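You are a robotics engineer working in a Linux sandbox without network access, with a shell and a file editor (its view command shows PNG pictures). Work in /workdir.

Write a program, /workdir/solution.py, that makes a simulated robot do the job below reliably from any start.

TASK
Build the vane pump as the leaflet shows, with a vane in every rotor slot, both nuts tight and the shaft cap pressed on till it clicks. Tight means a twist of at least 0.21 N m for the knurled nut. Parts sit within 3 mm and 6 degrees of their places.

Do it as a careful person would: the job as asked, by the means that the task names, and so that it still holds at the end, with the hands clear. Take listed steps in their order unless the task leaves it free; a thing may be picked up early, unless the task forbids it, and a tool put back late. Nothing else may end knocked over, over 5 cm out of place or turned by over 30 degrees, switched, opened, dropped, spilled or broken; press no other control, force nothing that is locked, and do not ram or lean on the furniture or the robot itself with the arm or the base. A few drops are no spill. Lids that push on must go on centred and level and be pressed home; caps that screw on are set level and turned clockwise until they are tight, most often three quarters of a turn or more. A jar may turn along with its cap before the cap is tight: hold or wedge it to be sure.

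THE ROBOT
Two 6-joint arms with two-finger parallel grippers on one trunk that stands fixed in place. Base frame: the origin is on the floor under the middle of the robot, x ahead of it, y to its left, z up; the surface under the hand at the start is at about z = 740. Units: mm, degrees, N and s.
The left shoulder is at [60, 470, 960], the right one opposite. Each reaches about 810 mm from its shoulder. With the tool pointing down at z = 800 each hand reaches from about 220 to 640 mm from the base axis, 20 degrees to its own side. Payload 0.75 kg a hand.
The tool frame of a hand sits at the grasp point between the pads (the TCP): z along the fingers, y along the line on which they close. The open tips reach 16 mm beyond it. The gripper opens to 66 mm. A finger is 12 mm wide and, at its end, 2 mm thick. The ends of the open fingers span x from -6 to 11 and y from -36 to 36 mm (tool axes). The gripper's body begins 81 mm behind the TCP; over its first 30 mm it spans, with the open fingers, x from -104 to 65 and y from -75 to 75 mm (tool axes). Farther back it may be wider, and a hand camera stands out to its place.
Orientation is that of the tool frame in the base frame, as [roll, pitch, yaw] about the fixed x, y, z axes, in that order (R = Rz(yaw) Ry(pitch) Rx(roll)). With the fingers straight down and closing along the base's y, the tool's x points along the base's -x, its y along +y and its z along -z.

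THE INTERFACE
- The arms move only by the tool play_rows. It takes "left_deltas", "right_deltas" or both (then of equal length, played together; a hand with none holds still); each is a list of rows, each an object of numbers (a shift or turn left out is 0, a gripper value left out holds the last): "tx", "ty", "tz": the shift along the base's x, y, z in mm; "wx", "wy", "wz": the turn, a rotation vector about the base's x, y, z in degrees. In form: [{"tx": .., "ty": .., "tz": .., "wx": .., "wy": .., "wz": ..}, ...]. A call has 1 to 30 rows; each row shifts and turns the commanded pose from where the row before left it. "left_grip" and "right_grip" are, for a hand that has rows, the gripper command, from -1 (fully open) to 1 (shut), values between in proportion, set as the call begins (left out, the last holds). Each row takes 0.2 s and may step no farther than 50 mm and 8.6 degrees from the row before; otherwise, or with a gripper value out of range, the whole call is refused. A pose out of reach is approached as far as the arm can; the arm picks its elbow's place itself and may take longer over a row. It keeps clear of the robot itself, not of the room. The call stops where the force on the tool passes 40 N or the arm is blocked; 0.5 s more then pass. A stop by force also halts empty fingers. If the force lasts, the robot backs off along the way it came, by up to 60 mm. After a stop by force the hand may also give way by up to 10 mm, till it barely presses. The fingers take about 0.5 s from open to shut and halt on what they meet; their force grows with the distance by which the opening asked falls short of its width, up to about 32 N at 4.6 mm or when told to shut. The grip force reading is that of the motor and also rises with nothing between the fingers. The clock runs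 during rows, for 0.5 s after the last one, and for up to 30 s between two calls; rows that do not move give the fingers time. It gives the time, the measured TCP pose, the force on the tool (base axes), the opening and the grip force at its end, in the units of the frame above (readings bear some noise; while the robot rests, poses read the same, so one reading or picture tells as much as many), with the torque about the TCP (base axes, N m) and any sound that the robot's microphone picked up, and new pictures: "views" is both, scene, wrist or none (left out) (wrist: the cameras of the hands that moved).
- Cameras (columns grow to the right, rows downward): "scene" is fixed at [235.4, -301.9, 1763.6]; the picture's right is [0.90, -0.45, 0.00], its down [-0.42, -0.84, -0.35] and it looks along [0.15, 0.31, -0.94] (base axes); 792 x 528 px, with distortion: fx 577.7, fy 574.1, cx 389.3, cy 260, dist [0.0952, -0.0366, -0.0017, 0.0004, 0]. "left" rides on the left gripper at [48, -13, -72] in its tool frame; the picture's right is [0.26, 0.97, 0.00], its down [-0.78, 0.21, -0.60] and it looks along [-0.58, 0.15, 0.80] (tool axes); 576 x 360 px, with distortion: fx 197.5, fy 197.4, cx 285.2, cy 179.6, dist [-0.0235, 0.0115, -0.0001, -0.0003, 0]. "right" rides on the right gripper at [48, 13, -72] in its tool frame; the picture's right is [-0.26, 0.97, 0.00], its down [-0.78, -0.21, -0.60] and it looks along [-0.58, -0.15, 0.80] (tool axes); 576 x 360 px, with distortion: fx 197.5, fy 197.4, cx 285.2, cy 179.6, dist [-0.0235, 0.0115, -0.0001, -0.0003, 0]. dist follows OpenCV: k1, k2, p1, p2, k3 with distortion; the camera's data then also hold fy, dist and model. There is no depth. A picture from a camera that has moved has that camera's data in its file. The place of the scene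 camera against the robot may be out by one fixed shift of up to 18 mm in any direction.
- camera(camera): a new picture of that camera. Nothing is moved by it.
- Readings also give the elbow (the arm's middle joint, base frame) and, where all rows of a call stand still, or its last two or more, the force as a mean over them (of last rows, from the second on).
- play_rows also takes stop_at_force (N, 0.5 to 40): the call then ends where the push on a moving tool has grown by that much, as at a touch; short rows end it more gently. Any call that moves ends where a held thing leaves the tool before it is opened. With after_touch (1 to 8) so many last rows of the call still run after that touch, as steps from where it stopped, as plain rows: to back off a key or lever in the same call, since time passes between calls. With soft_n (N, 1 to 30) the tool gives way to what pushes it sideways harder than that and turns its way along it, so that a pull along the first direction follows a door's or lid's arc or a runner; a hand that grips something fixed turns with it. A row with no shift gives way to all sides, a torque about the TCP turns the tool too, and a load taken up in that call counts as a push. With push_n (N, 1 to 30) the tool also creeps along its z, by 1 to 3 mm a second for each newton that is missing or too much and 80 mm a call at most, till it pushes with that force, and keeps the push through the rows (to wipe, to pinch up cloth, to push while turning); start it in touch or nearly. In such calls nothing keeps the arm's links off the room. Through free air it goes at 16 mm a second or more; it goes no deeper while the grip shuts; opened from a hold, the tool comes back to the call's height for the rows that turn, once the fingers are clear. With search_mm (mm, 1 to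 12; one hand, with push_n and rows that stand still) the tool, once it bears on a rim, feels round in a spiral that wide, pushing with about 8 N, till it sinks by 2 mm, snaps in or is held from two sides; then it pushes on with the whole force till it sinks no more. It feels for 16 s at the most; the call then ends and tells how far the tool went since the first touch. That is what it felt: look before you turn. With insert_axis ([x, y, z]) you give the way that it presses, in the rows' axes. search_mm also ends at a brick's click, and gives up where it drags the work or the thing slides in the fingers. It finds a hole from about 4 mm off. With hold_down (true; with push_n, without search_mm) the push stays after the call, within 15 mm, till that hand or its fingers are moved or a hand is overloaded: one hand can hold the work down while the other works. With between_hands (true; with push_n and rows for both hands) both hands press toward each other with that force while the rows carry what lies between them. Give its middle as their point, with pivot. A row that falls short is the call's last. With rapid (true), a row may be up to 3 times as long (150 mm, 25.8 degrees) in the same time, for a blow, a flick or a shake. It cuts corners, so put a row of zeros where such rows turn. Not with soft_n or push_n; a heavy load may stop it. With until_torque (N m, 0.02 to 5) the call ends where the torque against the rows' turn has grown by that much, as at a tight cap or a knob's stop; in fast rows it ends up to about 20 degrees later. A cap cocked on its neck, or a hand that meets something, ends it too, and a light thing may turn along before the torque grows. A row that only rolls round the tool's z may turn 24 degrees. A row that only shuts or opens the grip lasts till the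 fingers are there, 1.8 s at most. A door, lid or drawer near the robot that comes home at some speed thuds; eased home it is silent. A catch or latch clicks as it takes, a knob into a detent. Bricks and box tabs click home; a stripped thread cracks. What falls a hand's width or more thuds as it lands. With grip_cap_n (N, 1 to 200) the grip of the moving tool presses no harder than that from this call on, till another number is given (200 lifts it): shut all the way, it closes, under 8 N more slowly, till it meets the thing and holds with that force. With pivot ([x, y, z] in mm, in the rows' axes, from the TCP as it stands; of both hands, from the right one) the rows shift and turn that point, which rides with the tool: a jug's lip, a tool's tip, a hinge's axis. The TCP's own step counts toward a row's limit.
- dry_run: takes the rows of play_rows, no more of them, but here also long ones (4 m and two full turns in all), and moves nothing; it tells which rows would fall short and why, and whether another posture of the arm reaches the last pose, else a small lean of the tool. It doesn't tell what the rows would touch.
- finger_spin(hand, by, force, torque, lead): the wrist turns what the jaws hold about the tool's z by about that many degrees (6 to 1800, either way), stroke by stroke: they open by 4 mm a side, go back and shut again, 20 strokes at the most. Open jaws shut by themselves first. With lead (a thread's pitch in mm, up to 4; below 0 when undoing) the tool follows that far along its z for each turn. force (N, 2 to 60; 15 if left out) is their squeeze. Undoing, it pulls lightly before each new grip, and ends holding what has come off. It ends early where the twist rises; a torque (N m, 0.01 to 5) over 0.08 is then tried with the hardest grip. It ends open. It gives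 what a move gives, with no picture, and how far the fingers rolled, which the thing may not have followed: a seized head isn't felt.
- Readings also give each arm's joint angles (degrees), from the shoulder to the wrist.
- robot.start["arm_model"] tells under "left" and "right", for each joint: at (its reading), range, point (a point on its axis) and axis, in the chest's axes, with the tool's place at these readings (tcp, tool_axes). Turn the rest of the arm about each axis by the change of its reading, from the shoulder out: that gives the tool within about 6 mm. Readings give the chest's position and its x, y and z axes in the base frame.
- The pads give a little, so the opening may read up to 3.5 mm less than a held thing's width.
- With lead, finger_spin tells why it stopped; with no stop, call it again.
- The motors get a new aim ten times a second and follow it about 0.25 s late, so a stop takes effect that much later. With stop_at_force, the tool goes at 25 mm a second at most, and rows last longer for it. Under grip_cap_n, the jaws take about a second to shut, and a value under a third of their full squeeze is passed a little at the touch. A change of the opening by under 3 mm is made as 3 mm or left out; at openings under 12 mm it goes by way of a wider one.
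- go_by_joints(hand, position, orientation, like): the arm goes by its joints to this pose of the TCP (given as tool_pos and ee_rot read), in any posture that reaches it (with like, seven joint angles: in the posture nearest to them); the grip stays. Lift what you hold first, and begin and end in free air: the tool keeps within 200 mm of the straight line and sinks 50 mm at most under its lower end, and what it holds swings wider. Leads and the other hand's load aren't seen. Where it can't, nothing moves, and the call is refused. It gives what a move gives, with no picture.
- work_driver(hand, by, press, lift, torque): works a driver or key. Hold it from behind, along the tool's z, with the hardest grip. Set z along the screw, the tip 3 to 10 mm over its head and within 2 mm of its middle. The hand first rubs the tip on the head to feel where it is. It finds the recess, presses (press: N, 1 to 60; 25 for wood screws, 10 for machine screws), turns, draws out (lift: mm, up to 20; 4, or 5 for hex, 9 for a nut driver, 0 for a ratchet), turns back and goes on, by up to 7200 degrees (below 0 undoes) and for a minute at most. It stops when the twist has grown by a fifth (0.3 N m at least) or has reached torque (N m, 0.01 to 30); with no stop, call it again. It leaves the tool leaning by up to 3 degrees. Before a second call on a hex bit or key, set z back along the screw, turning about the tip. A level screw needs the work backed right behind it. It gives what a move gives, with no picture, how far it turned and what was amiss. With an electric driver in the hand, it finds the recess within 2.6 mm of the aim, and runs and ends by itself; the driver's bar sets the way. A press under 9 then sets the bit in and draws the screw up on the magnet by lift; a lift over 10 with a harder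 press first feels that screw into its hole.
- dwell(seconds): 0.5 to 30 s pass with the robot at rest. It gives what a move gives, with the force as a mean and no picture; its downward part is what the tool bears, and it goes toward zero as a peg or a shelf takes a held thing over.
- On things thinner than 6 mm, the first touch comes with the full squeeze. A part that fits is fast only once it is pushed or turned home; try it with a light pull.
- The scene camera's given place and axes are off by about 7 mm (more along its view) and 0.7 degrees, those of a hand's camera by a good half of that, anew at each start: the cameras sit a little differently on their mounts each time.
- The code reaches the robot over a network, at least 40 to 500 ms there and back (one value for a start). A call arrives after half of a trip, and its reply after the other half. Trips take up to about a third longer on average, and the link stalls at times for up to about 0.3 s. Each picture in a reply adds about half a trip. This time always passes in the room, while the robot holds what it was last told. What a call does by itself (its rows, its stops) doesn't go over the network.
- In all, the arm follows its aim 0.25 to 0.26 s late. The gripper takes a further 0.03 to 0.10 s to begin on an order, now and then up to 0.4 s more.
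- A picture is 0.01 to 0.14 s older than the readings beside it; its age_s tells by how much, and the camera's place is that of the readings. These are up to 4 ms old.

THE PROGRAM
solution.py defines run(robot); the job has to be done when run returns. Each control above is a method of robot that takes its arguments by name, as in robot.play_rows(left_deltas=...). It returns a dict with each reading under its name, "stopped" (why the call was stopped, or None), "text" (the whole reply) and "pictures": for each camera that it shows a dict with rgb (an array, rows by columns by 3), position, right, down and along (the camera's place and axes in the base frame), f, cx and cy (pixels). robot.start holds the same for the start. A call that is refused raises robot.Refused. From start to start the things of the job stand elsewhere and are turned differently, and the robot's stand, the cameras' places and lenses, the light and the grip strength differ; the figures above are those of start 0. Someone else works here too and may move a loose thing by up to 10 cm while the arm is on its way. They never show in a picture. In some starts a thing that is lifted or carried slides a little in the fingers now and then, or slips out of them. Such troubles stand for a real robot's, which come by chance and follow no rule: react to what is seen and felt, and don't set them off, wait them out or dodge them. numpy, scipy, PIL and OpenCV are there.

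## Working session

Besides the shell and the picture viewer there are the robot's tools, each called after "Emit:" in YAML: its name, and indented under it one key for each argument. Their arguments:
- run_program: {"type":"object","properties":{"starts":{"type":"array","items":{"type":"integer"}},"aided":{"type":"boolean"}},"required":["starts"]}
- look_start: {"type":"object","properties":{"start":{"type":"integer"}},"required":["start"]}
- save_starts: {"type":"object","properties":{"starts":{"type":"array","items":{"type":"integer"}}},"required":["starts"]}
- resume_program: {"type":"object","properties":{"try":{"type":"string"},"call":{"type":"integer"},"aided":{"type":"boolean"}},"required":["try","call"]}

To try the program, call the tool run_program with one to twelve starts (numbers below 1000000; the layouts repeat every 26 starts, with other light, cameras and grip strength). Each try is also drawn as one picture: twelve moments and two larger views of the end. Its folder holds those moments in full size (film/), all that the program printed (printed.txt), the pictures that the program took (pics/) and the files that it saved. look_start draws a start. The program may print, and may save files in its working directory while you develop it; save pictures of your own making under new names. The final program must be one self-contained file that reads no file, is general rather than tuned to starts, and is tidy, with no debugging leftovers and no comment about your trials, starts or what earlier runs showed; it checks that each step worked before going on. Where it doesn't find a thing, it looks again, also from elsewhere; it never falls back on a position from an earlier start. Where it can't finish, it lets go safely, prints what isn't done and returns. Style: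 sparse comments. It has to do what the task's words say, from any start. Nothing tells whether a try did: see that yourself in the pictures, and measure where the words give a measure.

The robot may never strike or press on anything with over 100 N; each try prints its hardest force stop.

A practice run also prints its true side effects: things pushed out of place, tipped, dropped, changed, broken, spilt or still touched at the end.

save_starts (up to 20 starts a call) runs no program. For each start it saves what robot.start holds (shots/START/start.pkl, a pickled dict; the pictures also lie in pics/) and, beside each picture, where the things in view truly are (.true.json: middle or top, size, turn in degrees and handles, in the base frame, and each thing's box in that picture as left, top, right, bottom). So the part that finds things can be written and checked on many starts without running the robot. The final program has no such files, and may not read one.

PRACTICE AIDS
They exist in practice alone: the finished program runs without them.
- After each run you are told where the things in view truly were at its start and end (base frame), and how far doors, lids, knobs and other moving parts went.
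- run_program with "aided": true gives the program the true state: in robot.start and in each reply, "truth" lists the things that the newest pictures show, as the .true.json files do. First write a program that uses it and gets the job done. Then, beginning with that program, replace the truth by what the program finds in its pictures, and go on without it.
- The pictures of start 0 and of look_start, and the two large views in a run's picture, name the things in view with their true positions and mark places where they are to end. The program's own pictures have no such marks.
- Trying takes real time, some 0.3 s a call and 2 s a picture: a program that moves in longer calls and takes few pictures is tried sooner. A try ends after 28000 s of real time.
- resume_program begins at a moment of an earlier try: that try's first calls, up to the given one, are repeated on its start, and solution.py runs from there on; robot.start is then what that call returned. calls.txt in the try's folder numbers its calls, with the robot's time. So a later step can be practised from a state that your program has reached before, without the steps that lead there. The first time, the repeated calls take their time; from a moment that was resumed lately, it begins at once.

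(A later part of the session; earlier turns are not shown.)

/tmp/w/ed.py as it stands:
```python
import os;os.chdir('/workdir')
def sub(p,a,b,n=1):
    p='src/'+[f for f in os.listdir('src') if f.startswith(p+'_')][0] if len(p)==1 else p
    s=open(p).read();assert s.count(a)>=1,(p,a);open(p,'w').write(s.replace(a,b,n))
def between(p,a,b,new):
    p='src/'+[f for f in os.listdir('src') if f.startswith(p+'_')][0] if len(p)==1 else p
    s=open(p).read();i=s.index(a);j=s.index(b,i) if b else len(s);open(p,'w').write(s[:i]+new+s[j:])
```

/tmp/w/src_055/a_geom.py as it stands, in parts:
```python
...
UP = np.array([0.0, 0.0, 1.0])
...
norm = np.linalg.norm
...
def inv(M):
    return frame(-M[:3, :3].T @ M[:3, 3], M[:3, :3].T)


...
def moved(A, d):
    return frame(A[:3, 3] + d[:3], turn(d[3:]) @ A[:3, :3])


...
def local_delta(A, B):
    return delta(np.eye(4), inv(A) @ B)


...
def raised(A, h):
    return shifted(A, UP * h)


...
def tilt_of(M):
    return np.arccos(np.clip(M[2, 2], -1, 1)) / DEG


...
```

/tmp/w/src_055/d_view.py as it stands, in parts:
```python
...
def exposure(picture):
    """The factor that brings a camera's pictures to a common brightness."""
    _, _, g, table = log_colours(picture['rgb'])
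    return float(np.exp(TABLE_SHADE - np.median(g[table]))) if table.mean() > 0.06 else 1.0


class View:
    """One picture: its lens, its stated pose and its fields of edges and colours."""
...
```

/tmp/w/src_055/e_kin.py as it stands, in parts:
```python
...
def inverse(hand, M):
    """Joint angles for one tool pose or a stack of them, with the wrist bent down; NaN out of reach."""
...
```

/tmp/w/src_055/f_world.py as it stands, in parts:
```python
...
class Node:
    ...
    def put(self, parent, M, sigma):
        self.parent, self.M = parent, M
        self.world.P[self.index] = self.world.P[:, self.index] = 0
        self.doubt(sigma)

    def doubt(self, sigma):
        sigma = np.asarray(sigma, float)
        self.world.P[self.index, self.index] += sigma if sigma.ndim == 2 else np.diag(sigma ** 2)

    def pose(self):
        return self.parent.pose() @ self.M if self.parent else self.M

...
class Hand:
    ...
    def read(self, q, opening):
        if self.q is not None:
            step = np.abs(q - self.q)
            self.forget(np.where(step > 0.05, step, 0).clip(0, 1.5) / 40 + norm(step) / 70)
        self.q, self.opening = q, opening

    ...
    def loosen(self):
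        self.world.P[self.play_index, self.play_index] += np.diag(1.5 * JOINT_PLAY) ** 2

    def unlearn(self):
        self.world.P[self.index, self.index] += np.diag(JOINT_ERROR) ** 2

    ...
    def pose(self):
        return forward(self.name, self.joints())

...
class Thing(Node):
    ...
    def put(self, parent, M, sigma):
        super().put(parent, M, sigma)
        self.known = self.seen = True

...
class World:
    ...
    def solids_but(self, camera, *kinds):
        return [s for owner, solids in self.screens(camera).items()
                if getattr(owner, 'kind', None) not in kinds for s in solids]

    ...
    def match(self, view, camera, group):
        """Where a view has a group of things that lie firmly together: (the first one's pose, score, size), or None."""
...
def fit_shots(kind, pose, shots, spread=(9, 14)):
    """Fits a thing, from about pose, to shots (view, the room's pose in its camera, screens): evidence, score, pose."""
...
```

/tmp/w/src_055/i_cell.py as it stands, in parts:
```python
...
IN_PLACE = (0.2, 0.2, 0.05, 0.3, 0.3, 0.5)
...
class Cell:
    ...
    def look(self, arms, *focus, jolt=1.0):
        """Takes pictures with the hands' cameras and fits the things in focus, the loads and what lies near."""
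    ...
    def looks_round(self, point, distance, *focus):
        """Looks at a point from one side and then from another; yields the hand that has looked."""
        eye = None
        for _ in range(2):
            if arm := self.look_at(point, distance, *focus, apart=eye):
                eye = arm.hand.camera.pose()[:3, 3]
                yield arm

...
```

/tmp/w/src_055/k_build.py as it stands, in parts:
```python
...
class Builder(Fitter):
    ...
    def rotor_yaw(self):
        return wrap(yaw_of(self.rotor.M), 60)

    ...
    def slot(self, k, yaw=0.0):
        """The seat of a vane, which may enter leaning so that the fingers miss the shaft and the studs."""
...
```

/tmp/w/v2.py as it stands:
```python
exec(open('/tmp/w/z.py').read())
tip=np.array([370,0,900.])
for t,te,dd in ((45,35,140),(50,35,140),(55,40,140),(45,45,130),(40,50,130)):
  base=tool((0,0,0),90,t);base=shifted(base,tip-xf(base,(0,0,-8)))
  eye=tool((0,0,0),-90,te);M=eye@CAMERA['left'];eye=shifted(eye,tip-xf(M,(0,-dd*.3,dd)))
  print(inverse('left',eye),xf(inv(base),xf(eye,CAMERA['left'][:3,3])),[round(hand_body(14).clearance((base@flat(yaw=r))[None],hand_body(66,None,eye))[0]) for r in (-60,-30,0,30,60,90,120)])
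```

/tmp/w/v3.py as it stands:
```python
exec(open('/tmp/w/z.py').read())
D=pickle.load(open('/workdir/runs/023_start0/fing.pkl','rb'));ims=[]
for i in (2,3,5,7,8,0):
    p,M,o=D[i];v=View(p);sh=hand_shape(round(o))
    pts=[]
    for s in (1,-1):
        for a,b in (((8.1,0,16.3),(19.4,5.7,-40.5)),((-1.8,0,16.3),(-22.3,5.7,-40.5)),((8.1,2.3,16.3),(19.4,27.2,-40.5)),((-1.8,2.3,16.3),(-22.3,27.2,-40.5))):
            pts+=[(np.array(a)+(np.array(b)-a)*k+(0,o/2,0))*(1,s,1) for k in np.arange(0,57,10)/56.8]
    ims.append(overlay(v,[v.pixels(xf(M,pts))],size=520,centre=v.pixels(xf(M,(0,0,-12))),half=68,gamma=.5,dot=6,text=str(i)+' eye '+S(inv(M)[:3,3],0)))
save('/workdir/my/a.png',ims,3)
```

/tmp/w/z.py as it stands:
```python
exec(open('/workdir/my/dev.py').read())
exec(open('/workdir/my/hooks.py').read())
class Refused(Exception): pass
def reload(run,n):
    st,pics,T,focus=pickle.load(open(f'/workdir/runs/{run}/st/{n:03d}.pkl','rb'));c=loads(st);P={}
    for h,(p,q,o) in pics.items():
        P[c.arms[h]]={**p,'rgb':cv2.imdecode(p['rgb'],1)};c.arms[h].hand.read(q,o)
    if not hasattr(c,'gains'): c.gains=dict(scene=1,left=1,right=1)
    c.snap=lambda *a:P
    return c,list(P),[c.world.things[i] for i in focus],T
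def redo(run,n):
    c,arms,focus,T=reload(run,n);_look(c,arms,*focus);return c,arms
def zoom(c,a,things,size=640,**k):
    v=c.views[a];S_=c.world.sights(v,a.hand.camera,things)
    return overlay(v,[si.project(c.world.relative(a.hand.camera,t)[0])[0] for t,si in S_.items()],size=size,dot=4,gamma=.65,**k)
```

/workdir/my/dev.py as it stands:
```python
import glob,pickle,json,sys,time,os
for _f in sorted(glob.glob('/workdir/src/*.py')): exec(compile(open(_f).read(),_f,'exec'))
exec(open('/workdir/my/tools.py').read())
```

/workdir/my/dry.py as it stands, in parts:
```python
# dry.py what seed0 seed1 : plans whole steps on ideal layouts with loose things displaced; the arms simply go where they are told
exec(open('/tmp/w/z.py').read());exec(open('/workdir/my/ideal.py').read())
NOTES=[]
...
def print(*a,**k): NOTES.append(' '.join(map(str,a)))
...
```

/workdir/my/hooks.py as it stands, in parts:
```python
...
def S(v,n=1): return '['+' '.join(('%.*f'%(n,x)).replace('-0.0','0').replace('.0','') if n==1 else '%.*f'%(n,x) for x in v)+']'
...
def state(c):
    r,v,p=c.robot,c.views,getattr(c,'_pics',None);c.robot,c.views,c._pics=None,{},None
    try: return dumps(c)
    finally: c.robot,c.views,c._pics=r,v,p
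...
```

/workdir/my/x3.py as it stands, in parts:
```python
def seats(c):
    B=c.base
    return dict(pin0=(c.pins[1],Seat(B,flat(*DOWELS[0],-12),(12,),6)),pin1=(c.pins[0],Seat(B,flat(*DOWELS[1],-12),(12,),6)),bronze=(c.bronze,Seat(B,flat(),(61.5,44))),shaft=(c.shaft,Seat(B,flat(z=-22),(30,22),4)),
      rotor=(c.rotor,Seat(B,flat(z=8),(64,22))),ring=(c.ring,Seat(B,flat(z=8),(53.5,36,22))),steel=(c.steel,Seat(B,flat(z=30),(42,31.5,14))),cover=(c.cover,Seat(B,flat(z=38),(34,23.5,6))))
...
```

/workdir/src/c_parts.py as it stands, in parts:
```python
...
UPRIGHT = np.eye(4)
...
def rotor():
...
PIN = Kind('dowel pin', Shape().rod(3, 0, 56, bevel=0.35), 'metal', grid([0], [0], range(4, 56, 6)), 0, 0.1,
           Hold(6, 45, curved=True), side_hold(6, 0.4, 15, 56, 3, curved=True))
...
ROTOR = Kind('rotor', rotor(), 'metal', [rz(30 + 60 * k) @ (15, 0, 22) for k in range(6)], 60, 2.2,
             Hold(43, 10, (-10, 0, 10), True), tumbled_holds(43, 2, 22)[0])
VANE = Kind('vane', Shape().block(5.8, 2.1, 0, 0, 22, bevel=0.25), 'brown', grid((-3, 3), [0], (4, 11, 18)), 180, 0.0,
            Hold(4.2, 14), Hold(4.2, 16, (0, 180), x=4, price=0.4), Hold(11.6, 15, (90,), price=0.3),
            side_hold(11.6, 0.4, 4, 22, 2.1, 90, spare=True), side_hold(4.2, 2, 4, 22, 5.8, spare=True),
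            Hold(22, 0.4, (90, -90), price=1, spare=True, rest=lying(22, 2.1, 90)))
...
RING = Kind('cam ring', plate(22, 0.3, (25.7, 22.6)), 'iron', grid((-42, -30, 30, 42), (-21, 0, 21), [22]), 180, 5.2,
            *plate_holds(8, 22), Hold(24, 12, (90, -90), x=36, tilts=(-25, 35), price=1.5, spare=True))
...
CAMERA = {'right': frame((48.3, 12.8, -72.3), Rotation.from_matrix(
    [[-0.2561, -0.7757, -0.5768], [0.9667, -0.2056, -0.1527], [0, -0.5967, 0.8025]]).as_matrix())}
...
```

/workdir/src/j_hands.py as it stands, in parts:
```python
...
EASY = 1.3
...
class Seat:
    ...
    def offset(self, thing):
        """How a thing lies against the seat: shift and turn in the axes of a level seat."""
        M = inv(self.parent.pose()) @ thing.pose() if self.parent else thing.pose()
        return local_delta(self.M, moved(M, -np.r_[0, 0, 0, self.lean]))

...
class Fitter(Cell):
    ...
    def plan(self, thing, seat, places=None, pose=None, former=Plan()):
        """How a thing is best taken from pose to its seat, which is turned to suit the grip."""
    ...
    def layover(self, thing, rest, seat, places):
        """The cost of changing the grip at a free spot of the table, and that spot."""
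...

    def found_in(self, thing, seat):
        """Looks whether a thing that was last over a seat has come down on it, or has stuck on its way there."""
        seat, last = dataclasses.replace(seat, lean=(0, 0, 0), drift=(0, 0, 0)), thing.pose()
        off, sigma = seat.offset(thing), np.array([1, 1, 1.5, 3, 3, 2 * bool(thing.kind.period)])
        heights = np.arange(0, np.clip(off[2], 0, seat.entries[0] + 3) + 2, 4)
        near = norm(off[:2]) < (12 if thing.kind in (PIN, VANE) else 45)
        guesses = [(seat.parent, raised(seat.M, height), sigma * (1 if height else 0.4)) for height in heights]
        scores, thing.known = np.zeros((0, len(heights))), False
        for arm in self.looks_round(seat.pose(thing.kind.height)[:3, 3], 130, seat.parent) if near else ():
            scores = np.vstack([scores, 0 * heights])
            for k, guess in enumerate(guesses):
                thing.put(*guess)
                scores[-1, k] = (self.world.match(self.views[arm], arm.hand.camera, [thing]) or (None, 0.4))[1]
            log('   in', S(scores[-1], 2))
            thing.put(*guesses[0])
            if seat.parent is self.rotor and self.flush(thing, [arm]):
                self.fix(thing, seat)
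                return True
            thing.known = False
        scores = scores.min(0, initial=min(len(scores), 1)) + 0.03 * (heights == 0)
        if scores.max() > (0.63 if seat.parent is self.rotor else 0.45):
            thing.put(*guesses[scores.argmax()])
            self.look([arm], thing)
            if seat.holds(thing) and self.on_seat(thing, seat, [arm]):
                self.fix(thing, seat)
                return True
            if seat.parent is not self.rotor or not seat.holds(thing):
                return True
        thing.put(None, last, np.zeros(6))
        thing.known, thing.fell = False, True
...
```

View /workdir/my/a.png

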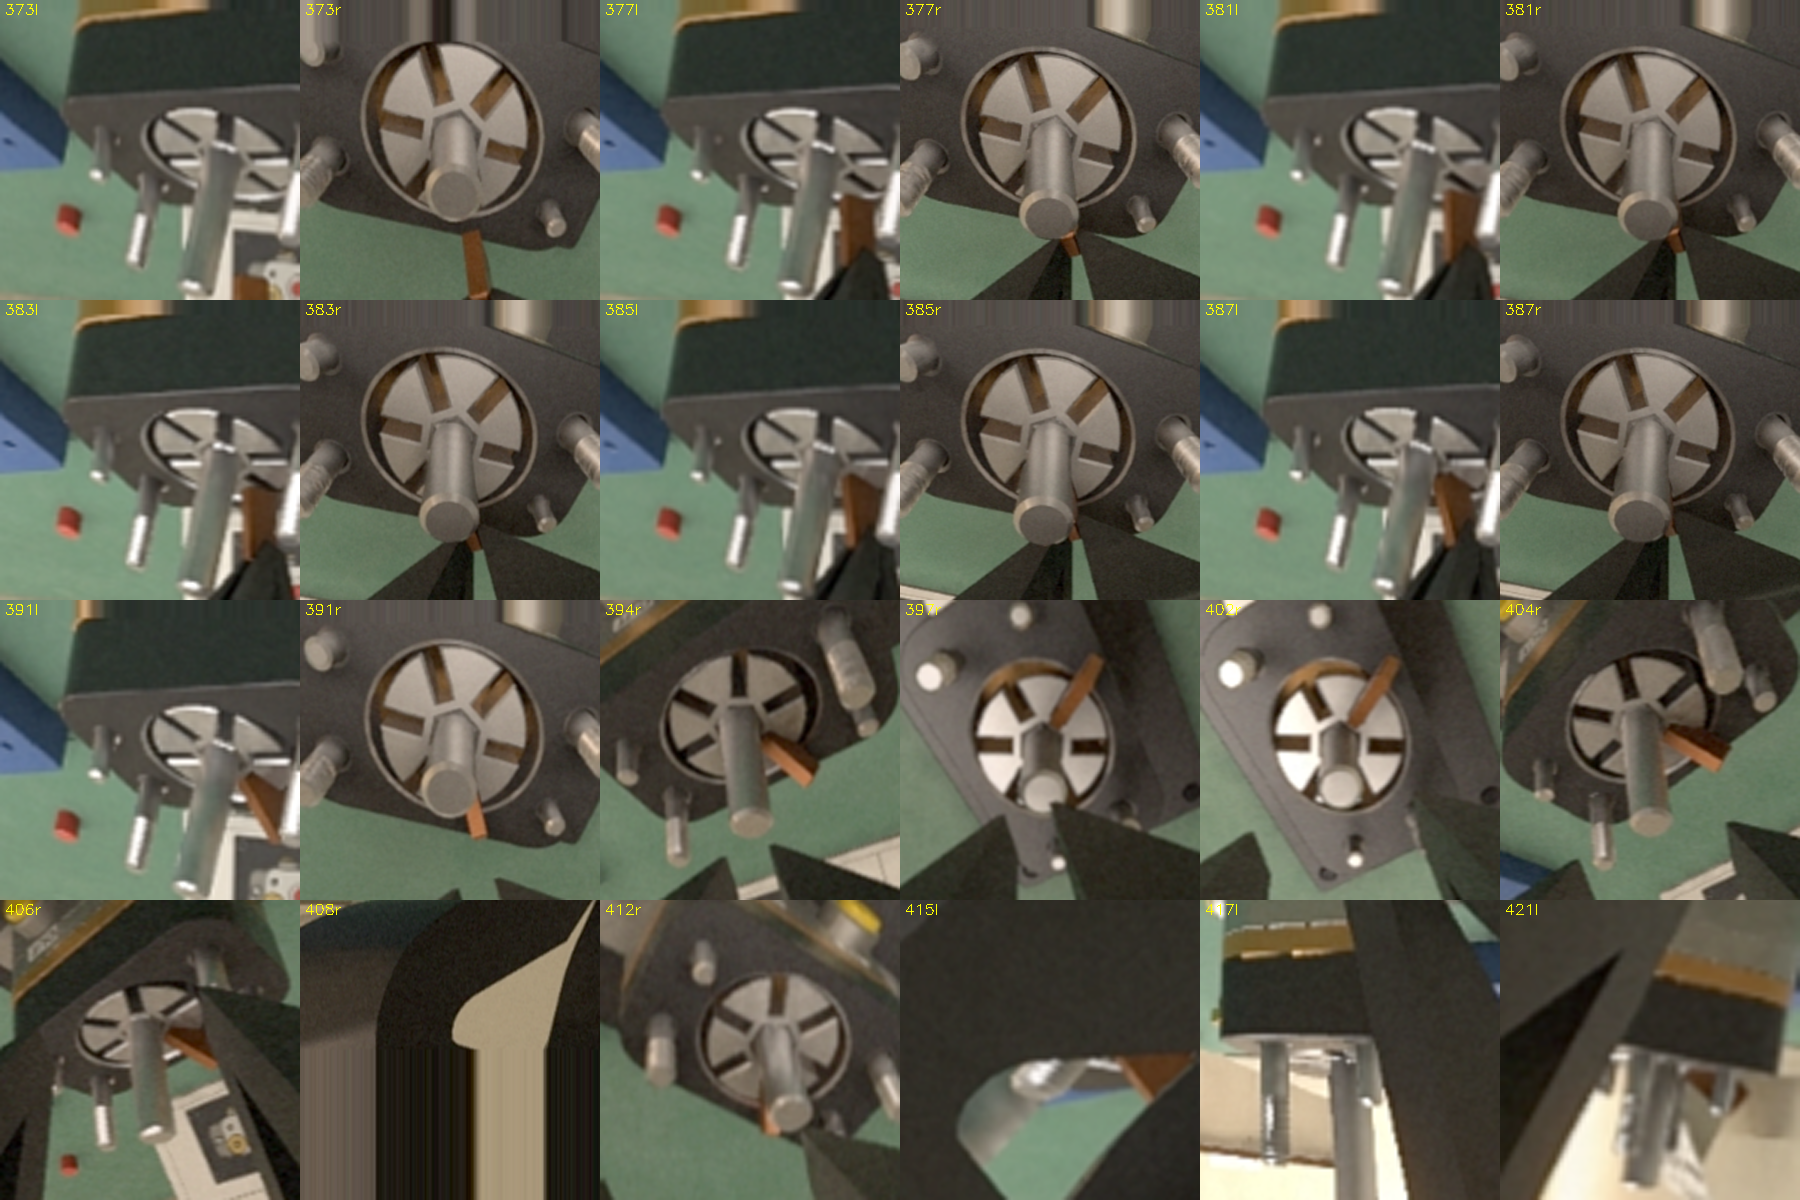

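```bash
cd /workdir; export OMP_NUM_THREADS=1; cat > /tmp/w/e4.py <<'E'
exec(open('/tmp/w/ed.py').read())
between('j','    def found_in(self, thing, seat):','''            log('   in', S(scores[-1], 2))''','''    def stuck_poses(self, thing, seat):
        """Poses, with their doubts, that a thing over a seat may come to rest in; the seat itself is the first."""
        sigma = np.array([1, 1, 1.5, 3, 3, 2 * bool(thing.kind.period)])
        heights = np.arange(0, np.clip(seat.offset(thing)[2], 0, seat.entries[0] + 3) + 2, 4)
        poses = [(raised(seat.M, height), sigma * (1 if height else 0.4)) for height in heights]
        if seat.parent is self.rotor:
            # A vane may tip outward onto the ring with its foot in the slot.
            out = seat.M[:3, 3] / norm(seat.M[:3, 3])
            poses += [(moved(seat.M, np.r_[17.5 * UP - 2 * out, lean * np.cross(UP, out)]), (1.5, 0.5, 1.5, 3, 7, 2))
                      for lean in (22, 36, 50)]
        return poses

    def found_in(self, thing, seat):
        """Looks whether a thing that was last over a seat has come down on it, or has stuck on its way there."""
        seat, last = dataclasses.replace(seat, lean=(0, 0, 0), drift=(0, 0, 0)), thing.pose()
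        near = norm(seat.offset(thing)[:2]) < (12 if thing.kind in (PIN, VANE) else 45)
        guesses = [(seat.parent, *pose) for pose in self.stuck_poses(thing, seat)]
        scores, thing.known = np.zeros((0, len(guesses))), False
        for arm in self.looks_round(seat.pose(thing.kind.height)[:3, 3], 130, seat.parent) if near else ():
            scores = np.vstack([scores, np.zeros(len(guesses))])
            for k, guess in enumerate(guesses):
                thing.put(*guess)
                scores[-1, k] = (self.world.match(self.views[arm], arm.hand.camera, [thing]) or (None, 0.4))[1]
''')
sub('j','''        scores = scores.min(0, initial=min(len(scores), 1)) + 0.03 * (heights == 0)
''','''        scores = scores.min(0, initial=min(len(scores), 1))
        scores[0] += 0.03
''')
E
python /tmp/w/e4.py; cat runs/055_start1039/pics/402_right.json; sed -n 60,118p src/f_world.py; sed -n 165,215p src/f_world.py; grep -n 'def __init__' -A16 src/d_view.py | head -40
```

```text
{"position": [499.5, -16.7, 1008.0], "right": [0.8951, -0.4436, -0.044], "down": [-0.3648, -0.7855, 0.4999], "along": [-0.2563, -0.4314, -0.8649], "f": 197.5, "cx": 285.2, "cy": 179.6, "fy": 197.4, "dist": [-0.0235, 0.0115, -0.0001, -0.0003, 0], "model": "radial", "age_s": 0.051}        P[i, i] += np.diag(JOINT_PLAY ** 2 * (1 - keep ** 2))

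    def loosen(self):
        self.world.P[self.play_index, self.play_index] += np.diag(1.5 * JOINT_PLAY) ** 2

    def unlearn(self):
        self.world.P[self.index, self.index] += np.diag(JOINT_ERROR) ** 2

    def error(self):
        return self.offset + self.play

    def joints(self):
        return self.q + self.error()

    def pose(self):
        return forward(self.name, self.joints())

    def slope(self):
        J = np.zeros((6, STATES))
        J[:, self.index] = J[:, self.play_index] = jacobian(self.name, self.joints(), np.zeros(3))
        return J

    def correct(self, dx):
        self.offset += dx[self.index]
        self.play += dx[self.play_index]

    def shape(self):
        return hand_shape(round(self.opening))


class Thing(Node):
    def __init__(self, world, kind):
        super().__init__(world)
        self.kind, self.known, self.seen, self.fell = kind, False, False, False
        self.score = self.size = 0.0
        world.things.append(self)

    def put(self, parent, M, sigma):
        super().put(parent, M, sigma)
        self.known = self.seen = True

    def root(self):
        return self.parent.root() if isinstance(self.parent, Thing) else self

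    def middle(self):
        return xf(self.pose(), self.kind.middle)

    def oriented(self):
        """Whether a turn about the vertical shows on it."""
        return bool(self.kind.period) or abs(self.pose()[2, 2]) < 0.7

    def unsettle(self, across, height, tilt, yaw):
        self.doubt(lying_doubt(self.pose(), across, height, tilt, yaw * self.oriented()))

    def solids(self, M=np.eye(4)):
        M = M @ self.pose()
        return [s.at(M) for s in self.kind.shape.solids]


                if len(sight.P) >= 4:
                    out[t] = sight
        return out

    def absorb(self, camera, lead, M, sights):
        """Takes in the edges of the sights, starting with lead at pose M in the camera."""
        total = np.zeros(STATES)
        for _ in range(3):
            now, A = self.relative(camera, lead)
            dx = self.P @ A.T @ np.linalg.solve(A @ self.P @ A.T + FLOOR * 0.1, local_delta(now, M) + A @ total) - total
            self.correct(dx)
            total += dx
        sights = sights()
        if not sights:
            self.correct(-total)
            return sights
        for spread in (1.6, 1.3, 1.0, 1.0):
            rows, pulls = [], []
            for node, sight in sights.items():
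                M, A = self.relative(camera, node)
                H, g = sight.terms(M, spread)
                soften = np.linalg.inv(np.eye(6) + H @ FLOOR)
                rows.append((A, soften @ H @ A))
                pulls.append(soften @ g)
            A, HA = (np.vstack(part) for part in zip(*rows))
            gain = np.linalg.solve(np.eye(len(A)) + A @ self.P @ HA.T, A @ self.P).T
            dx = gain @ (np.concatenate(pulls) + HA @ total) - total
            self.correct(dx)
            total += dx
        self.P -= gain @ HA @ self.P
        self.P = (self.P + self.P.T) / 2
        return sights

    def match(self, view, camera, group):
        """Where a view has a group of things that lie firmly together: (the first one's pose, score, size), or None."""
        sights, lead = self.sights(view, camera, group), group[0]
        if sum(s.size for s in sights.values()) < 7:
            return None
        M, A = self.relative(camera, lead)
        inner = {t: inv(lead.pose()) @ t.pose() for t in sights}
        whole = Sight(view, np.vstack([xf(inner[t], s.P) for t, s in sights.items()]),
                      np.vstack([s.D @ inner[t][:3, :3].T for t, s in sights.items()]),
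                      np.concatenate([s.weight for s in sights.values()]), lead.kind.edge_colour)
        return *whole.search(M, A @ self.P @ A.T + FLOOR, 40 * (lead.kind in HOLDERS)), whole.size

    def accept(self, view, camera, group, M):
        for t, sight in self.absorb(camera, group[0], M, lambda: self.sights(view, camera, group)).items():
            score = sight.score(self.relative(camera, t)[0])
            t.score = (t.score * t.size + score * sight.size) / (t.size + sight.size)
            t.size += sight.size

19:    def __init__(self, picture, gain=1.0, tones=(0, 999)):
20-        self.rgb = np.float32(picture['rgb']) * gain
21-        self.size = np.array(self.rgb.shape[1::-1])
22-        u, _, vt = np.linalg.svd(np.array([picture['right'], picture['down'], picture['along']], float).T)
23-        self.pose = frame(picture['position'], u @ vt)
24-        self.K = np.array([[picture['f'], 0, picture['cx']],
25-                           [0, picture.get('fy', picture['f']), picture['cy']], [0, 0, 1]], float)
26-        self.dist = np.array(picture.get('dist', np.zeros(5)), float)
27-        self.limit = (self.rays([(0, 0), self.size])[:, :2] ** 2).sum(1).max() * 1.1
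28-        soft = cv2.GaussianBlur(np.sqrt(np.clip(self.rgb, *tones) + 10) * 16, (0, 0), 0.75)
29-        gx, gy = (cv2.Scharr(soft, -1, *d, scale=1 / 32) for d in ((1, 0), (0, 1)))
30-        self.energy = np.dstack([(gx * gx - gy * gy).sum(2), (2 * gx * gy).sum(2)])
31-        strength = np.hypot(self.energy[..., 0], self.energy[..., 1])
32-        self.faint = max(2.6 * np.sqrt(np.median(strength[::3, ::3])), 3.0)
33-        self.field = self.energy / (strength + (1.5 * self.faint) ** 2)[..., None]
34-        self.colours = {}
35-
--
110:    def __init__(self, view, P, D, weight, colour=None):
111-        self.view, self.P, self.D, self.weight, self.colour = view, P, D, weight, colour
112-        self.size = weight.sum()
113-
114-    @classmethod
115-    def of(cls, view, shape, M, screens=(), most=300, colour=None):
116-        """screens are solids, in the camera's frame, that may hide the shape."""
117-        eye = inv(M)[:3, 3]
118-        P, D = shape.outline(eye)
119-        keep = view.shows(xf(M, P)) & ~hidden(shape.solids, eye, P)
120-        P, D = P[keep], D[keep]
121-        length = view.normals(xf(M, P), D @ M[:3, :3].T)[2]
122-        step = max(2.0, length.sum() / most)
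123-        keep = np.diff(np.floor(np.cumsum(length) / step), prepend=0) > 0
124-        keep[keep] = ~hidden(screens, np.zeros(3), xf(M, P[keep]))
125-        return cls(view, P[keep], D[keep], np.clip(length[keep], step, max(step, 6.0)) / 4, colour)
126-
```

```bash
cd /workdir; export OMP_NUM_THREADS=1; cat > /tmp/w/v1.py <<'E'
exec(open('/tmp/w/z.py').read())
log=lambda *a:print(*a)
Cell.look=_look;Cell.fit_view=_fit
R='runs/055_start1039/pics/'
def pic(f):
    n={'l':'left','r':'right'}[f[-1]];b=R+'%03d_%s'%(int(f[:-1]),n)
    return n,{**json.load(open(b+'.json')),'rgb':cv2.imread(b+'.png')[:,:,::-1]}
c=reload('054_start233',8)[0]
for f in ('000l','000r'): n,p=pic(f);c.gains[n]=exposure(p)
for t in (*c.pins,c.bronze,c.shaft,c.rotor,c.ring): t.put(c.base,c.seats[t].M,[.2]*5+[.7])
def show(f,op=22):
    n,p=pic(f);a=c.arms[n];T=View(p).pose@inv(CAMERA[n]);a.hand.read(inverse(n,T),op);c.snap=lambda *x:{a:p};return a
for a in c.arms.values(): a.hand.unlearn()
c.rotor.doubt((.1,.1,0,0,0,8))
for f in ('394r','397r','402r','404r','394r','397r'):
    a=show(f);a.hand.loosen();c.look([a],c.base);print(f,'%.2f %.2f %.2f'%(c.base.score,c.ring.score,c.rotor.score),'yaw %.1f'%c.rotor_yaw())
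v=c.vanes[0];base=state.__wrapped__ if hasattr(state,'__wrapped__') else None
def looks_round(point,d,*focus):
    for f in ('402r','404r'):
        a=show(f);c.look([a],*focus);yield a
c.looks_round=looks_round
for k in range(6):
    seat=c.slot(k);v.put(c.rotor,raised(seat.M,18),IN_PLACE);c.begun[v]=seat
    print('slot',k,S(seat.pose()[:3,3],0));r=c.found_in(v,seat)
    print(r,v.known and (S(seat.offset(v)),'%.2f'%v.score))
    if r:
        for f in ('402r','404r','397r','394r','406r'):
            a=show(f);c.look([a],v);print('  ',f,S(seat.offset(v)),'%.2f'%v.score)
        places=c.places(v,seat);p=c.plan(v,seat,places)
        print('  plan',p.cost,p.arm and (p.arm.name,p.hold.width,p.hold.x,p.seat.lean,p.seat.end,tilt_of(v.pose()@p.grip)),'layover',c.layover(v,UPRIGHT,seat,places)[0])
        a=show('404r');c.look([a],v);cv2.imwrite('my/a.png',zoom(c,a,[v,c.rotor])[:,:,::-1])
    v.known=False
E
rm -f my/a.png; python /tmp/w/v1.py
```

```text
394r 0.66 0.62 0.79 yaw 0.1
397r 0.65 0.54 0.86 yaw 0.0
402r 0.67 0.65 0.88 yaw -0.1
404r 0.65 0.61 0.81 yaw -0.1
394r 0.68 0.63 0.80 yaw -0.1
397r 0.63 0.55 0.87 yaw -0.1
slot 0 [482 -69 810]
   in [0.40 0.40 0.56 0.51 0.39 0.24 0.14 0.12 0.09]
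   flush right [0 1 1 0 1 0 1 1 1 0 1] [0 0 1 0 0 0 0 0 1 0 0]
   in [0.43 0.43 0.32 0.23 0.23 0.25 0.13 0.14 0.17]
   flush right [1 1 1 1 1 1 1 1 1 1 1] [0 0 0 0 0 0 0 0 0 0 0]
False False
slot 1 [496 -60 810]
   in [0.59 0.70 0.71 0.75 0.74 0.71 0.53 0.17 0.21]
   flush right [1 1 1 1 1 1 1 1 1 1 1] [0 1 0 0 0 0 0 0 0 0 0]
   in [0.40 0.40 0.40 0.40 0.40 0.40 0.40 0.40 0.40]
False False
slot 2 [496 -44 810]
   in [0.51 0.56 0.54 0.58 0.57 0.58 0.66 0.71 0.62]
   flush right [1 1 1 1 1 1 1 1 1 1 1] [1 1 1 0 0 0 0 1 1 1 1]
   in [0.52 0.47 0.43 0.34 0.30 0.27 0.31 0.46 0.62]
   flush right [1 1 1 1 1 1 1 1 1 1 1] [0 0 0 1 1 1 0 1 0 1 1]
False False
slot 3 [483 -36 810]
   in [0.54 0.62 0.70 0.75 0.77 0.79 0.65 0.42 0.29]
   flush right [1 1 1 1 1 1 1 1 1 1 1] [1 1 1 0 0 0 0 1 1 0 0]
   in [0.40 0.45 0.40 0.44 0.43 0.44 0.31 0.38 0.52]
   flush right [1 1 1 1 1 1 1 1 1 1 0] [0 0 0 0 0 0 0 0 0 0 0]
False False
slot 4 [468 -44 810]
   in [0.62 0.68 0.71 0.75 0.78 0.76 0.48 0.10 0.19]
   flush right [1 1 1 1 1 1 1 1 1 1 1] [1 1 1 0 0 0 0 0 0 0 0]
True ('[0 0 0 0 0 0]', '0.00')
   402r [0 0 0 0 0 0] 0.61
   404r [0 0 0 0 0 0] 0.76
   397r [0.1 0 0 0 0 0] 0.55
   394r [0 0 0 0 0 0] 0.67
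   406r [0 0 0 0 0 0] 0.67
  plan inf None layover inf
slot 5 [468 -61 810]
   in [0.74 0.78 0.68 0.50 0.35 0.26 0.18 0.21 0.20]
   flush right [1 1 1 1 0 1 0 1 1 0 1] [0 1 1 0 0 0 0 0 0 0 0]
True ('[0 0 0 0 0 0]', '0.00')
   402r [0 -0.1 0 0 0 0] 0.76
   404r [0 -0.1 0 0 0 0] 0.84
   397r [0 -0.1 0 0 0 0] 0.70
   394r [-0.1 -0.1 0 0 0 0] 0.75
   406r [-0.1 -0.1 0 0.1 0 0] 0.83
  plan inf None layover inf
```

```bash
cd /workdir; export OMP_NUM_THREADS=1; grep -n 'def fit_shots' -A26 src/*.py | cut -d- -f2- | cut -c1-150; python - <<'E'
s=open('/tmp/w/v1.py').read()
s=s[:s.index('for k in range(6)')]+'''
shots=[];v.known=False
for f in ('402r','404r','394r','397r','391l'):
    a=show(f);a.hand.loosen();c.look([a],c.base);c.look([a],c.base);shots.append((c.views[a],inv(a.hand.camera.pose()),c.world.solids_but(a.hand.camera,VANE,ROTOR,RING)));print(f,c.base.score,c.rotor.score)
res=[]
for k in (2,3):
    seat=c.slot(k);out=seat.M[:3,3]/norm(seat.M[:3,3])
    for lean in (30,40,50):
      for z in (16,19):
        for r in (-3,0):
          P=c.rotor.pose()@moved(seat.M,np.r_[z*UP+r*out,lean*np.cross(UP,out)])
          a,b,M=fit_shots(VANE,P,shots,(2,5));res.append((a,b,k,M,local_delta(seat.pose(),M)))
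res.sort(key=lambda r:-r[0])
for r in res[:6]: print('%.0f %.2f'%r[:2],r[2],S(r[4]))
v.put(c.rotor,inv(c.rotor.pose())@res[0][3],IN_PLACE);ims=[]
for f in ('402r','404r','391l'):
    a=show(f);c.look([a],c.base);ims.append(zoom(c,a,[v],size=500)[:,:,::-1]);print(f,v.score)
cv2.imwrite('my/a.png',np.hstack(ims))
'''
open('/tmp/w/v2.py','w').write(s)
E
rm -f my/a.png; python /tmp/w/v2.py | tail -14
```

```text
src/f_world.py:341:def fit_shots(kind, pose, shots, spread=(9, 14)):
342-    """Fits a thing, from about pose, to shots (view, the room's pose in its camera, screens): evidence, score, pose."""
343-    about = adjoint(frame(kind.middle))
344-    cov, slack = (about @ np.diag([mm] * 3 + [deg] * 3) ** 2 @ about.T for mm, deg in (spread, (1.3, 1)))
345-    marks = []
346-    for view, back, screens in shots * 2:
347-        sight = Sight.of(view, kind.shape, back @ pose, screens, colour=kind.edge_colour)
348-        if len(sight.P) < 6:
349-            return 0.0, 0.0, pose
350-        M, score = sight.search(back @ pose, cov)
351-        pose, cov = inv(back) @ M, np.linalg.inv(np.linalg.inv(cov) + 0.5 * sight.terms(M, 1.0)[0]) + slack
352-        marks.append((score * min(colour_score(view, kind, M, screens) + 0.4, 1), sight.size))
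353-    scores, sizes = np.array(marks[len(shots):]).T
354-    return (scores - 0.4) @ sizes, scores.min(), pose
355-
356-
357-def face_up(kind, pose, shots):
358-    """A plate's pose, turned over if the shots have its wider holes where the dowels go."""
359-    radii, height, wider = np.arange(1.5, 7.6, 0.25), kind.spots[0, 2], 0.0
360-    spokes = np.array([np.outer(radii, rz(a)[:, 0]) for a in range(0, 360, 15)])
361-    for view, back, screens in shots:
362-        M = Sight.of(view, kind.shape, back @ pose, screens).search(back @ pose, np.diag([3, 3, 3, 2, 2, 2]) ** 2)[0]
363-        eye = inv(M)[:3, 3]
364-        for places in zip(STUDS, DOWELS):
365-            C = np.array([xf(M, spokes + (*place, height * (eye[2] > 0))) for place in places])
366-            if view.shows(C).all() and not hidden(screens, np.zeros(3), C[:, ::3, -1].reshape(-1, 3)).any():
367-                edges = norm(view.sample(view.energy, C), axis=-1) + 1e-6
402r 0.6942027304924472 0.8887155761501472
404r 0.650049211818271 0.8036973159446903
394r 0.68662638750559 0.8067112534049325
397r 0.6725587954127428 0.8679800097627212
391l 0.766797946550484 0.7313105980070127
31 0.59 2 [-6.2 0.7 20.7 -1.5 57.6 -0.9]
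31 0.59 2 [-6.2 0.6 20.6 -1.5 57 -0.7]
31 0.60 2 [-6.2 0.6 20.7 -1.5 57.4 -0.8]
31 0.59 2 [-6.2 0.6 20.4 -1.3 57 -0.6]
31 0.59 2 [-6.2 0.7 20.7 -1.4 57.5 -0.9]
31 0.59 2 [-6.1 0.5 20.6 -1.7 56.9 -0.8]
402r 0.697601988096841
404r 0.6433705828625153
391l 0.656493018492808
```

View /workdir/my/a.png

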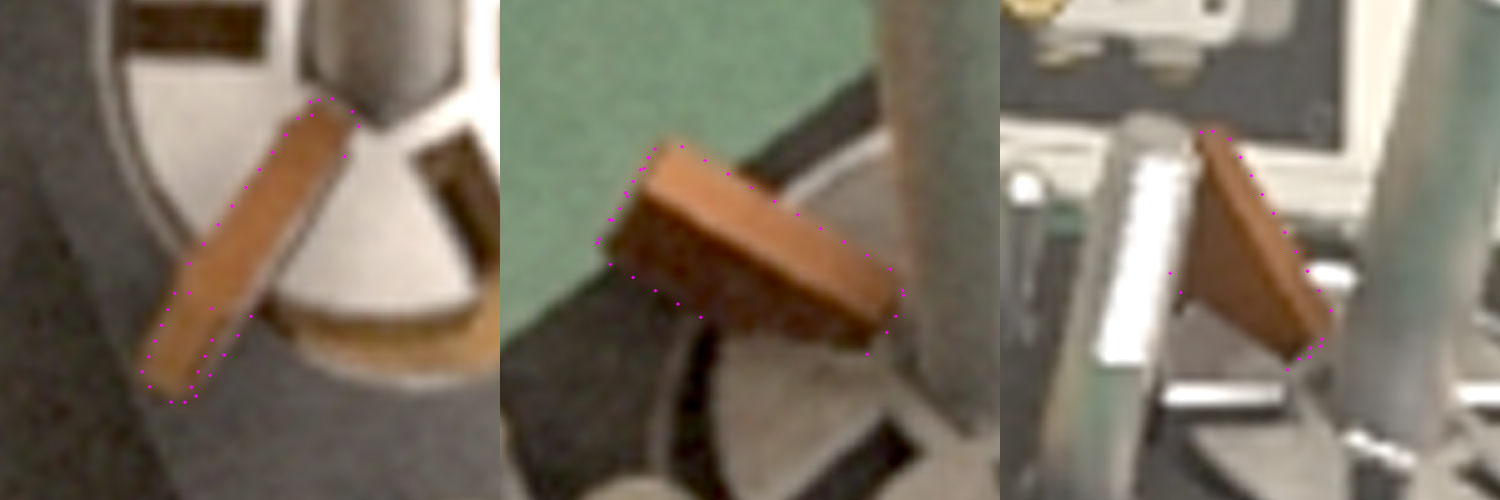

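```bash
cd /workdir; export OMP_NUM_THREADS=1; cat > /tmp/w/e5.py <<'E'
exec(open('/tmp/w/ed.py').read())
between('j','''            poses += [(moved(seat.M, np.r_[17.5''','''        return poses

    def found_in''','''            for lean in range(22, 75, 12):
                tip = np.r_[(15 + lean / 10) * UP - (lean - 11) / 8 * out, lean * np.cross(UP, out)]
                poses.append((moved(seat.M, tip), (1.5, 0.6, 1.5, 3, 6, 2)))
''')
E
python /tmp/w/e5.py; python - <<'E'
s=open('/tmp/w/v1.py').read().replace('range(6)','(1,2,3)')
s+='''
print('all slots, leans')
for k in range(6):
    seat=c.slot(k);places=c.places(c.vanes[0],seat);v.put(c.rotor,raised(seat.M,18),IN_PLACE);row=[]
    for M,sg in c.stuck_poses(v,seat)[-5:]:
        v.put(c.rotor,M,sg);d=c.plan(v,seat,places).cost
        row.append('%.1f/%.1f'%(d,c.layover(v,UPRIGHT,seat,places)[0] if d>EASY else 0))
    print(k,row,flush=True)
'''
open('/tmp/w/v3.py','w').write(s)
E
time python /tmp/w/v3.py | tail -n +7
```

```text
slot 1 [496 -60 810]
   in [0.59 0.70 0.71 0.76 0.74 0.71 0.31 0.19 0.20 0.22 0.26]
   flush right [1 1 1 1 1 1 1 1 1 1 1] [0 1 1 0 0 0 0 0 0 0 0]
True ('[0 0 0 0 0 0]', '0.00')
   402r [0 0 0 0 0 0] 0.71
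   404r [0 0 0 0 0 0] 0.00
   397r [0 0 0 0 0 0] 0.65
   394r [0 0 0 0 0 0] 0.00
   406r [0 0 0 0 0 0] 0.00
  plan inf None layover inf
slot 2 [496 -45 810]
   in [0.50 0.56 0.54 0.58 0.57 0.64 0.67 0.71 0.73 0.76]
   flush right [1 1 1 1 1 1 1 1 1 1 1] [1 1 1 0 0 0 0 1 1 1 1]
   in [0.53 0.47 0.43 0.33 0.30 0.33 0.38 0.63 0.67 0.63]
   flush right [1 1 1 1 1 1 1 1 1 1 1] [0 0 0 1 1 1 0 1 0 1 1]
True ('[-6.4 0 20.1 0.1 58.8 -0.5]', '0.68')
   402r [-6.4 0.1 20.2 -0.6 58.8 -0.6] 0.74
   404r [-6.4 0.1 20.2 -0.6 58.6 -0.8] 0.67
   397r [-6.4 0.1 20.2 -0.8 58.6 -0.7] 0.72
   394r [-6.4 0.1 20.2 -0.8 58.4 -0.7] 0.73
   406r [-6.4 0 20.1 -0.8 58.2 -0.7] 0.71
  plan inf None layover inf
slot 3 [482 -36 810]
   in [0.54 0.62 0.69 0.74 0.77 0.79 0.62 0.54 0.39 0.28 0.30]
   flush right [1 1 1 1 1 1 1 1 1 1 1] [1 1 1 0 0 0 0 1 1 0 0]
   in [0.40 0.45 0.40 0.44 0.45 0.44 0.40 0.46 0.42 0.43 0.27]
   flush right [1 1 1 1 1 1 1 1 1 1 0] [0 0 0 0 0 0 0 0 0 0 0]
False False
all slots, leans
0 ['3.2/3.0', '3.5/3.1', 'inf/4.6', 'inf/inf', 'inf/inf']
1 ['inf/3.6', '3.7/4.0', 'inf/inf', 'inf/inf', 'inf/inf']
2 ['3.5/1.9', '2.3/1.9', 'inf/3.6', 'inf/inf', 'inf/inf']
3 ['3.9/3.7', '6.1/4.2', 'inf/6.0', 'inf/inf', 'inf/inf']
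4 ['0.8/0.0', '0.9/0.0', 'inf/1.5', 'inf/3.1', 'inf/2.9']
5 ['0.5/0.0', '0.5/0.0', 'inf/0.2', 'inf/0.3', 'inf/0.4']
real	1m1.299s
user	1m0.431s
sys	0m0.378s
```

```bash
cd /workdir; cmp solution.py /tmp/w/sol_055.py && echo same; wc solution.py; awk 'length>120' solution.py | wc -l; grep -n -i -E "open\(|pickle|imwrite|truth|trial|debug|start [0-9]" solution.py | head -20; grep -c '#' solution.py; ls
```

```text
same
  2833  17681 140581 solution.py
0
15
log.txt
my
pics
runs
shots
solution.py
src
start0
```

```bash
cd /workdir; ls runs | tail -5; ls runs/*055* | head -30; diff -r src /tmp/w/src_055; grep -n "VANE" src/*.py
```

```text
055_start1045
055_start1046
055_start1047
055_start1048
055_start1049
runs/055_start1038:
calls.txt
film
film.png
pics
printed.txt
solution.py

runs/055_start1039:
calls.txt
film
film.png
pics
printed.txt
solution.py

runs/055_start1040:
calls.txt
film
film.png
pics
printed.txt
solution.py

runs/055_start1041:
calls.txt
film
film.png
pics
printed.txt
diff -r src/j_hands.py /tmp/w/src_055/j_hands.py
563,575d562
<     def stuck_poses(self, thing, seat):
<         """Poses, with their doubts, that a thing over a seat may come to rest in; the seat itself is the first."""
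<         sigma = np.array([1, 1, 1.5, 3, 3, 2 * bool(thing.kind.period)])
<         heights = np.arange(0, np.clip(seat.offset(thing)[2], 0, seat.entries[0] + 3) + 2, 4)
<         poses = [(raised(seat.M, height), sigma * (1 if height else 0.4)) for height in heights]
<         if seat.parent is self.rotor:
<             # A vane may tip outward onto the ring with its foot in the slot.
<             out = seat.M[:3, 3] / norm(seat.M[:3, 3])
<             for lean in range(22, 75, 12):
<                 tip = np.r_[(15 + lean / 10) * UP - (lean - 11) / 8 * out, lean * np.cross(UP, out)]
<                 poses.append((moved(seat.M, tip), (1.5, 0.6, 1.5, 3, 6, 2)))
<         return poses
< 
579,581c566,570
<         near = norm(seat.offset(thing)[:2]) < (12 if thing.kind in (PIN, VANE) else 45)
<         guesses = [(seat.parent, *pose) for pose in self.stuck_poses(thing, seat)]
<         scores, thing.known = np.zeros((0, len(guesses))), False
---
>         off, sigma = seat.offset(thing), np.array([1, 1, 1.5, 3, 3, 2 * bool(thing.kind.period)])
>         heights = np.arange(0, np.clip(off[2], 0, seat.entries[0] + 3) + 2, 4)
>         near = norm(off[:2]) < (12 if thing.kind in (PIN, VANE) else 45)
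>         guesses = [(seat.parent, raised(seat.M, height), sigma * (1 if height else 0.4)) for height in heights]
>         scores, thing.known = np.zeros((0, len(heights))), False
583c572
<             scores = np.vstack([scores, np.zeros(len(guesses))])
---
>             scores = np.vstack([scores, 0 * heights])
593,594c582
<         scores = scores.min(0, initial=min(len(scores), 1))
<         scores[0] += 0.03
---
>         scores = scores.min(0, initial=min(len(scores), 1)) + 0.03 * (heights == 0)
src/c_parts.py:172:VANE = Kind('vane', Shape().block(5.8, 2.1, 0, 0, 22, bevel=0.25), 'brown', grid((-3, 3), [0], (4, 11, 18)), 180, 0.0,
src/c_parts.py:190:SMALL = (PIN, SHAFT, ROTOR, VANE, NUT, CAP)
src/c_parts.py:193:               + [(VANE, flat(x, -43, 19, 90)) for x in range(-90, 91, 36)])
src/i_cell.py:25:        self.vanes = [Thing(self.world, VANE) for _ in range(6)]
src/i_cell.py:287:        if kind in (PIN, VANE, ROTOR) and pose[:3, 2] @ (shoulder(self.nearest(point).name) - point + 1000 * UP) < 0:
src/j_hands.py:311:        if detour + (1.0 if kind is VANE else 0.6) < cost:
src/j_hands.py:432:            shown = view.shows(C) & ~hidden(self.world.solids_but(camera, VANE, RING, ROTOR), np.zeros(3), C)
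src/j_hands.py:579:        near = norm(seat.offset(thing)[:2]) < (12 if thing.kind in (PIN, VANE) else 45)
```

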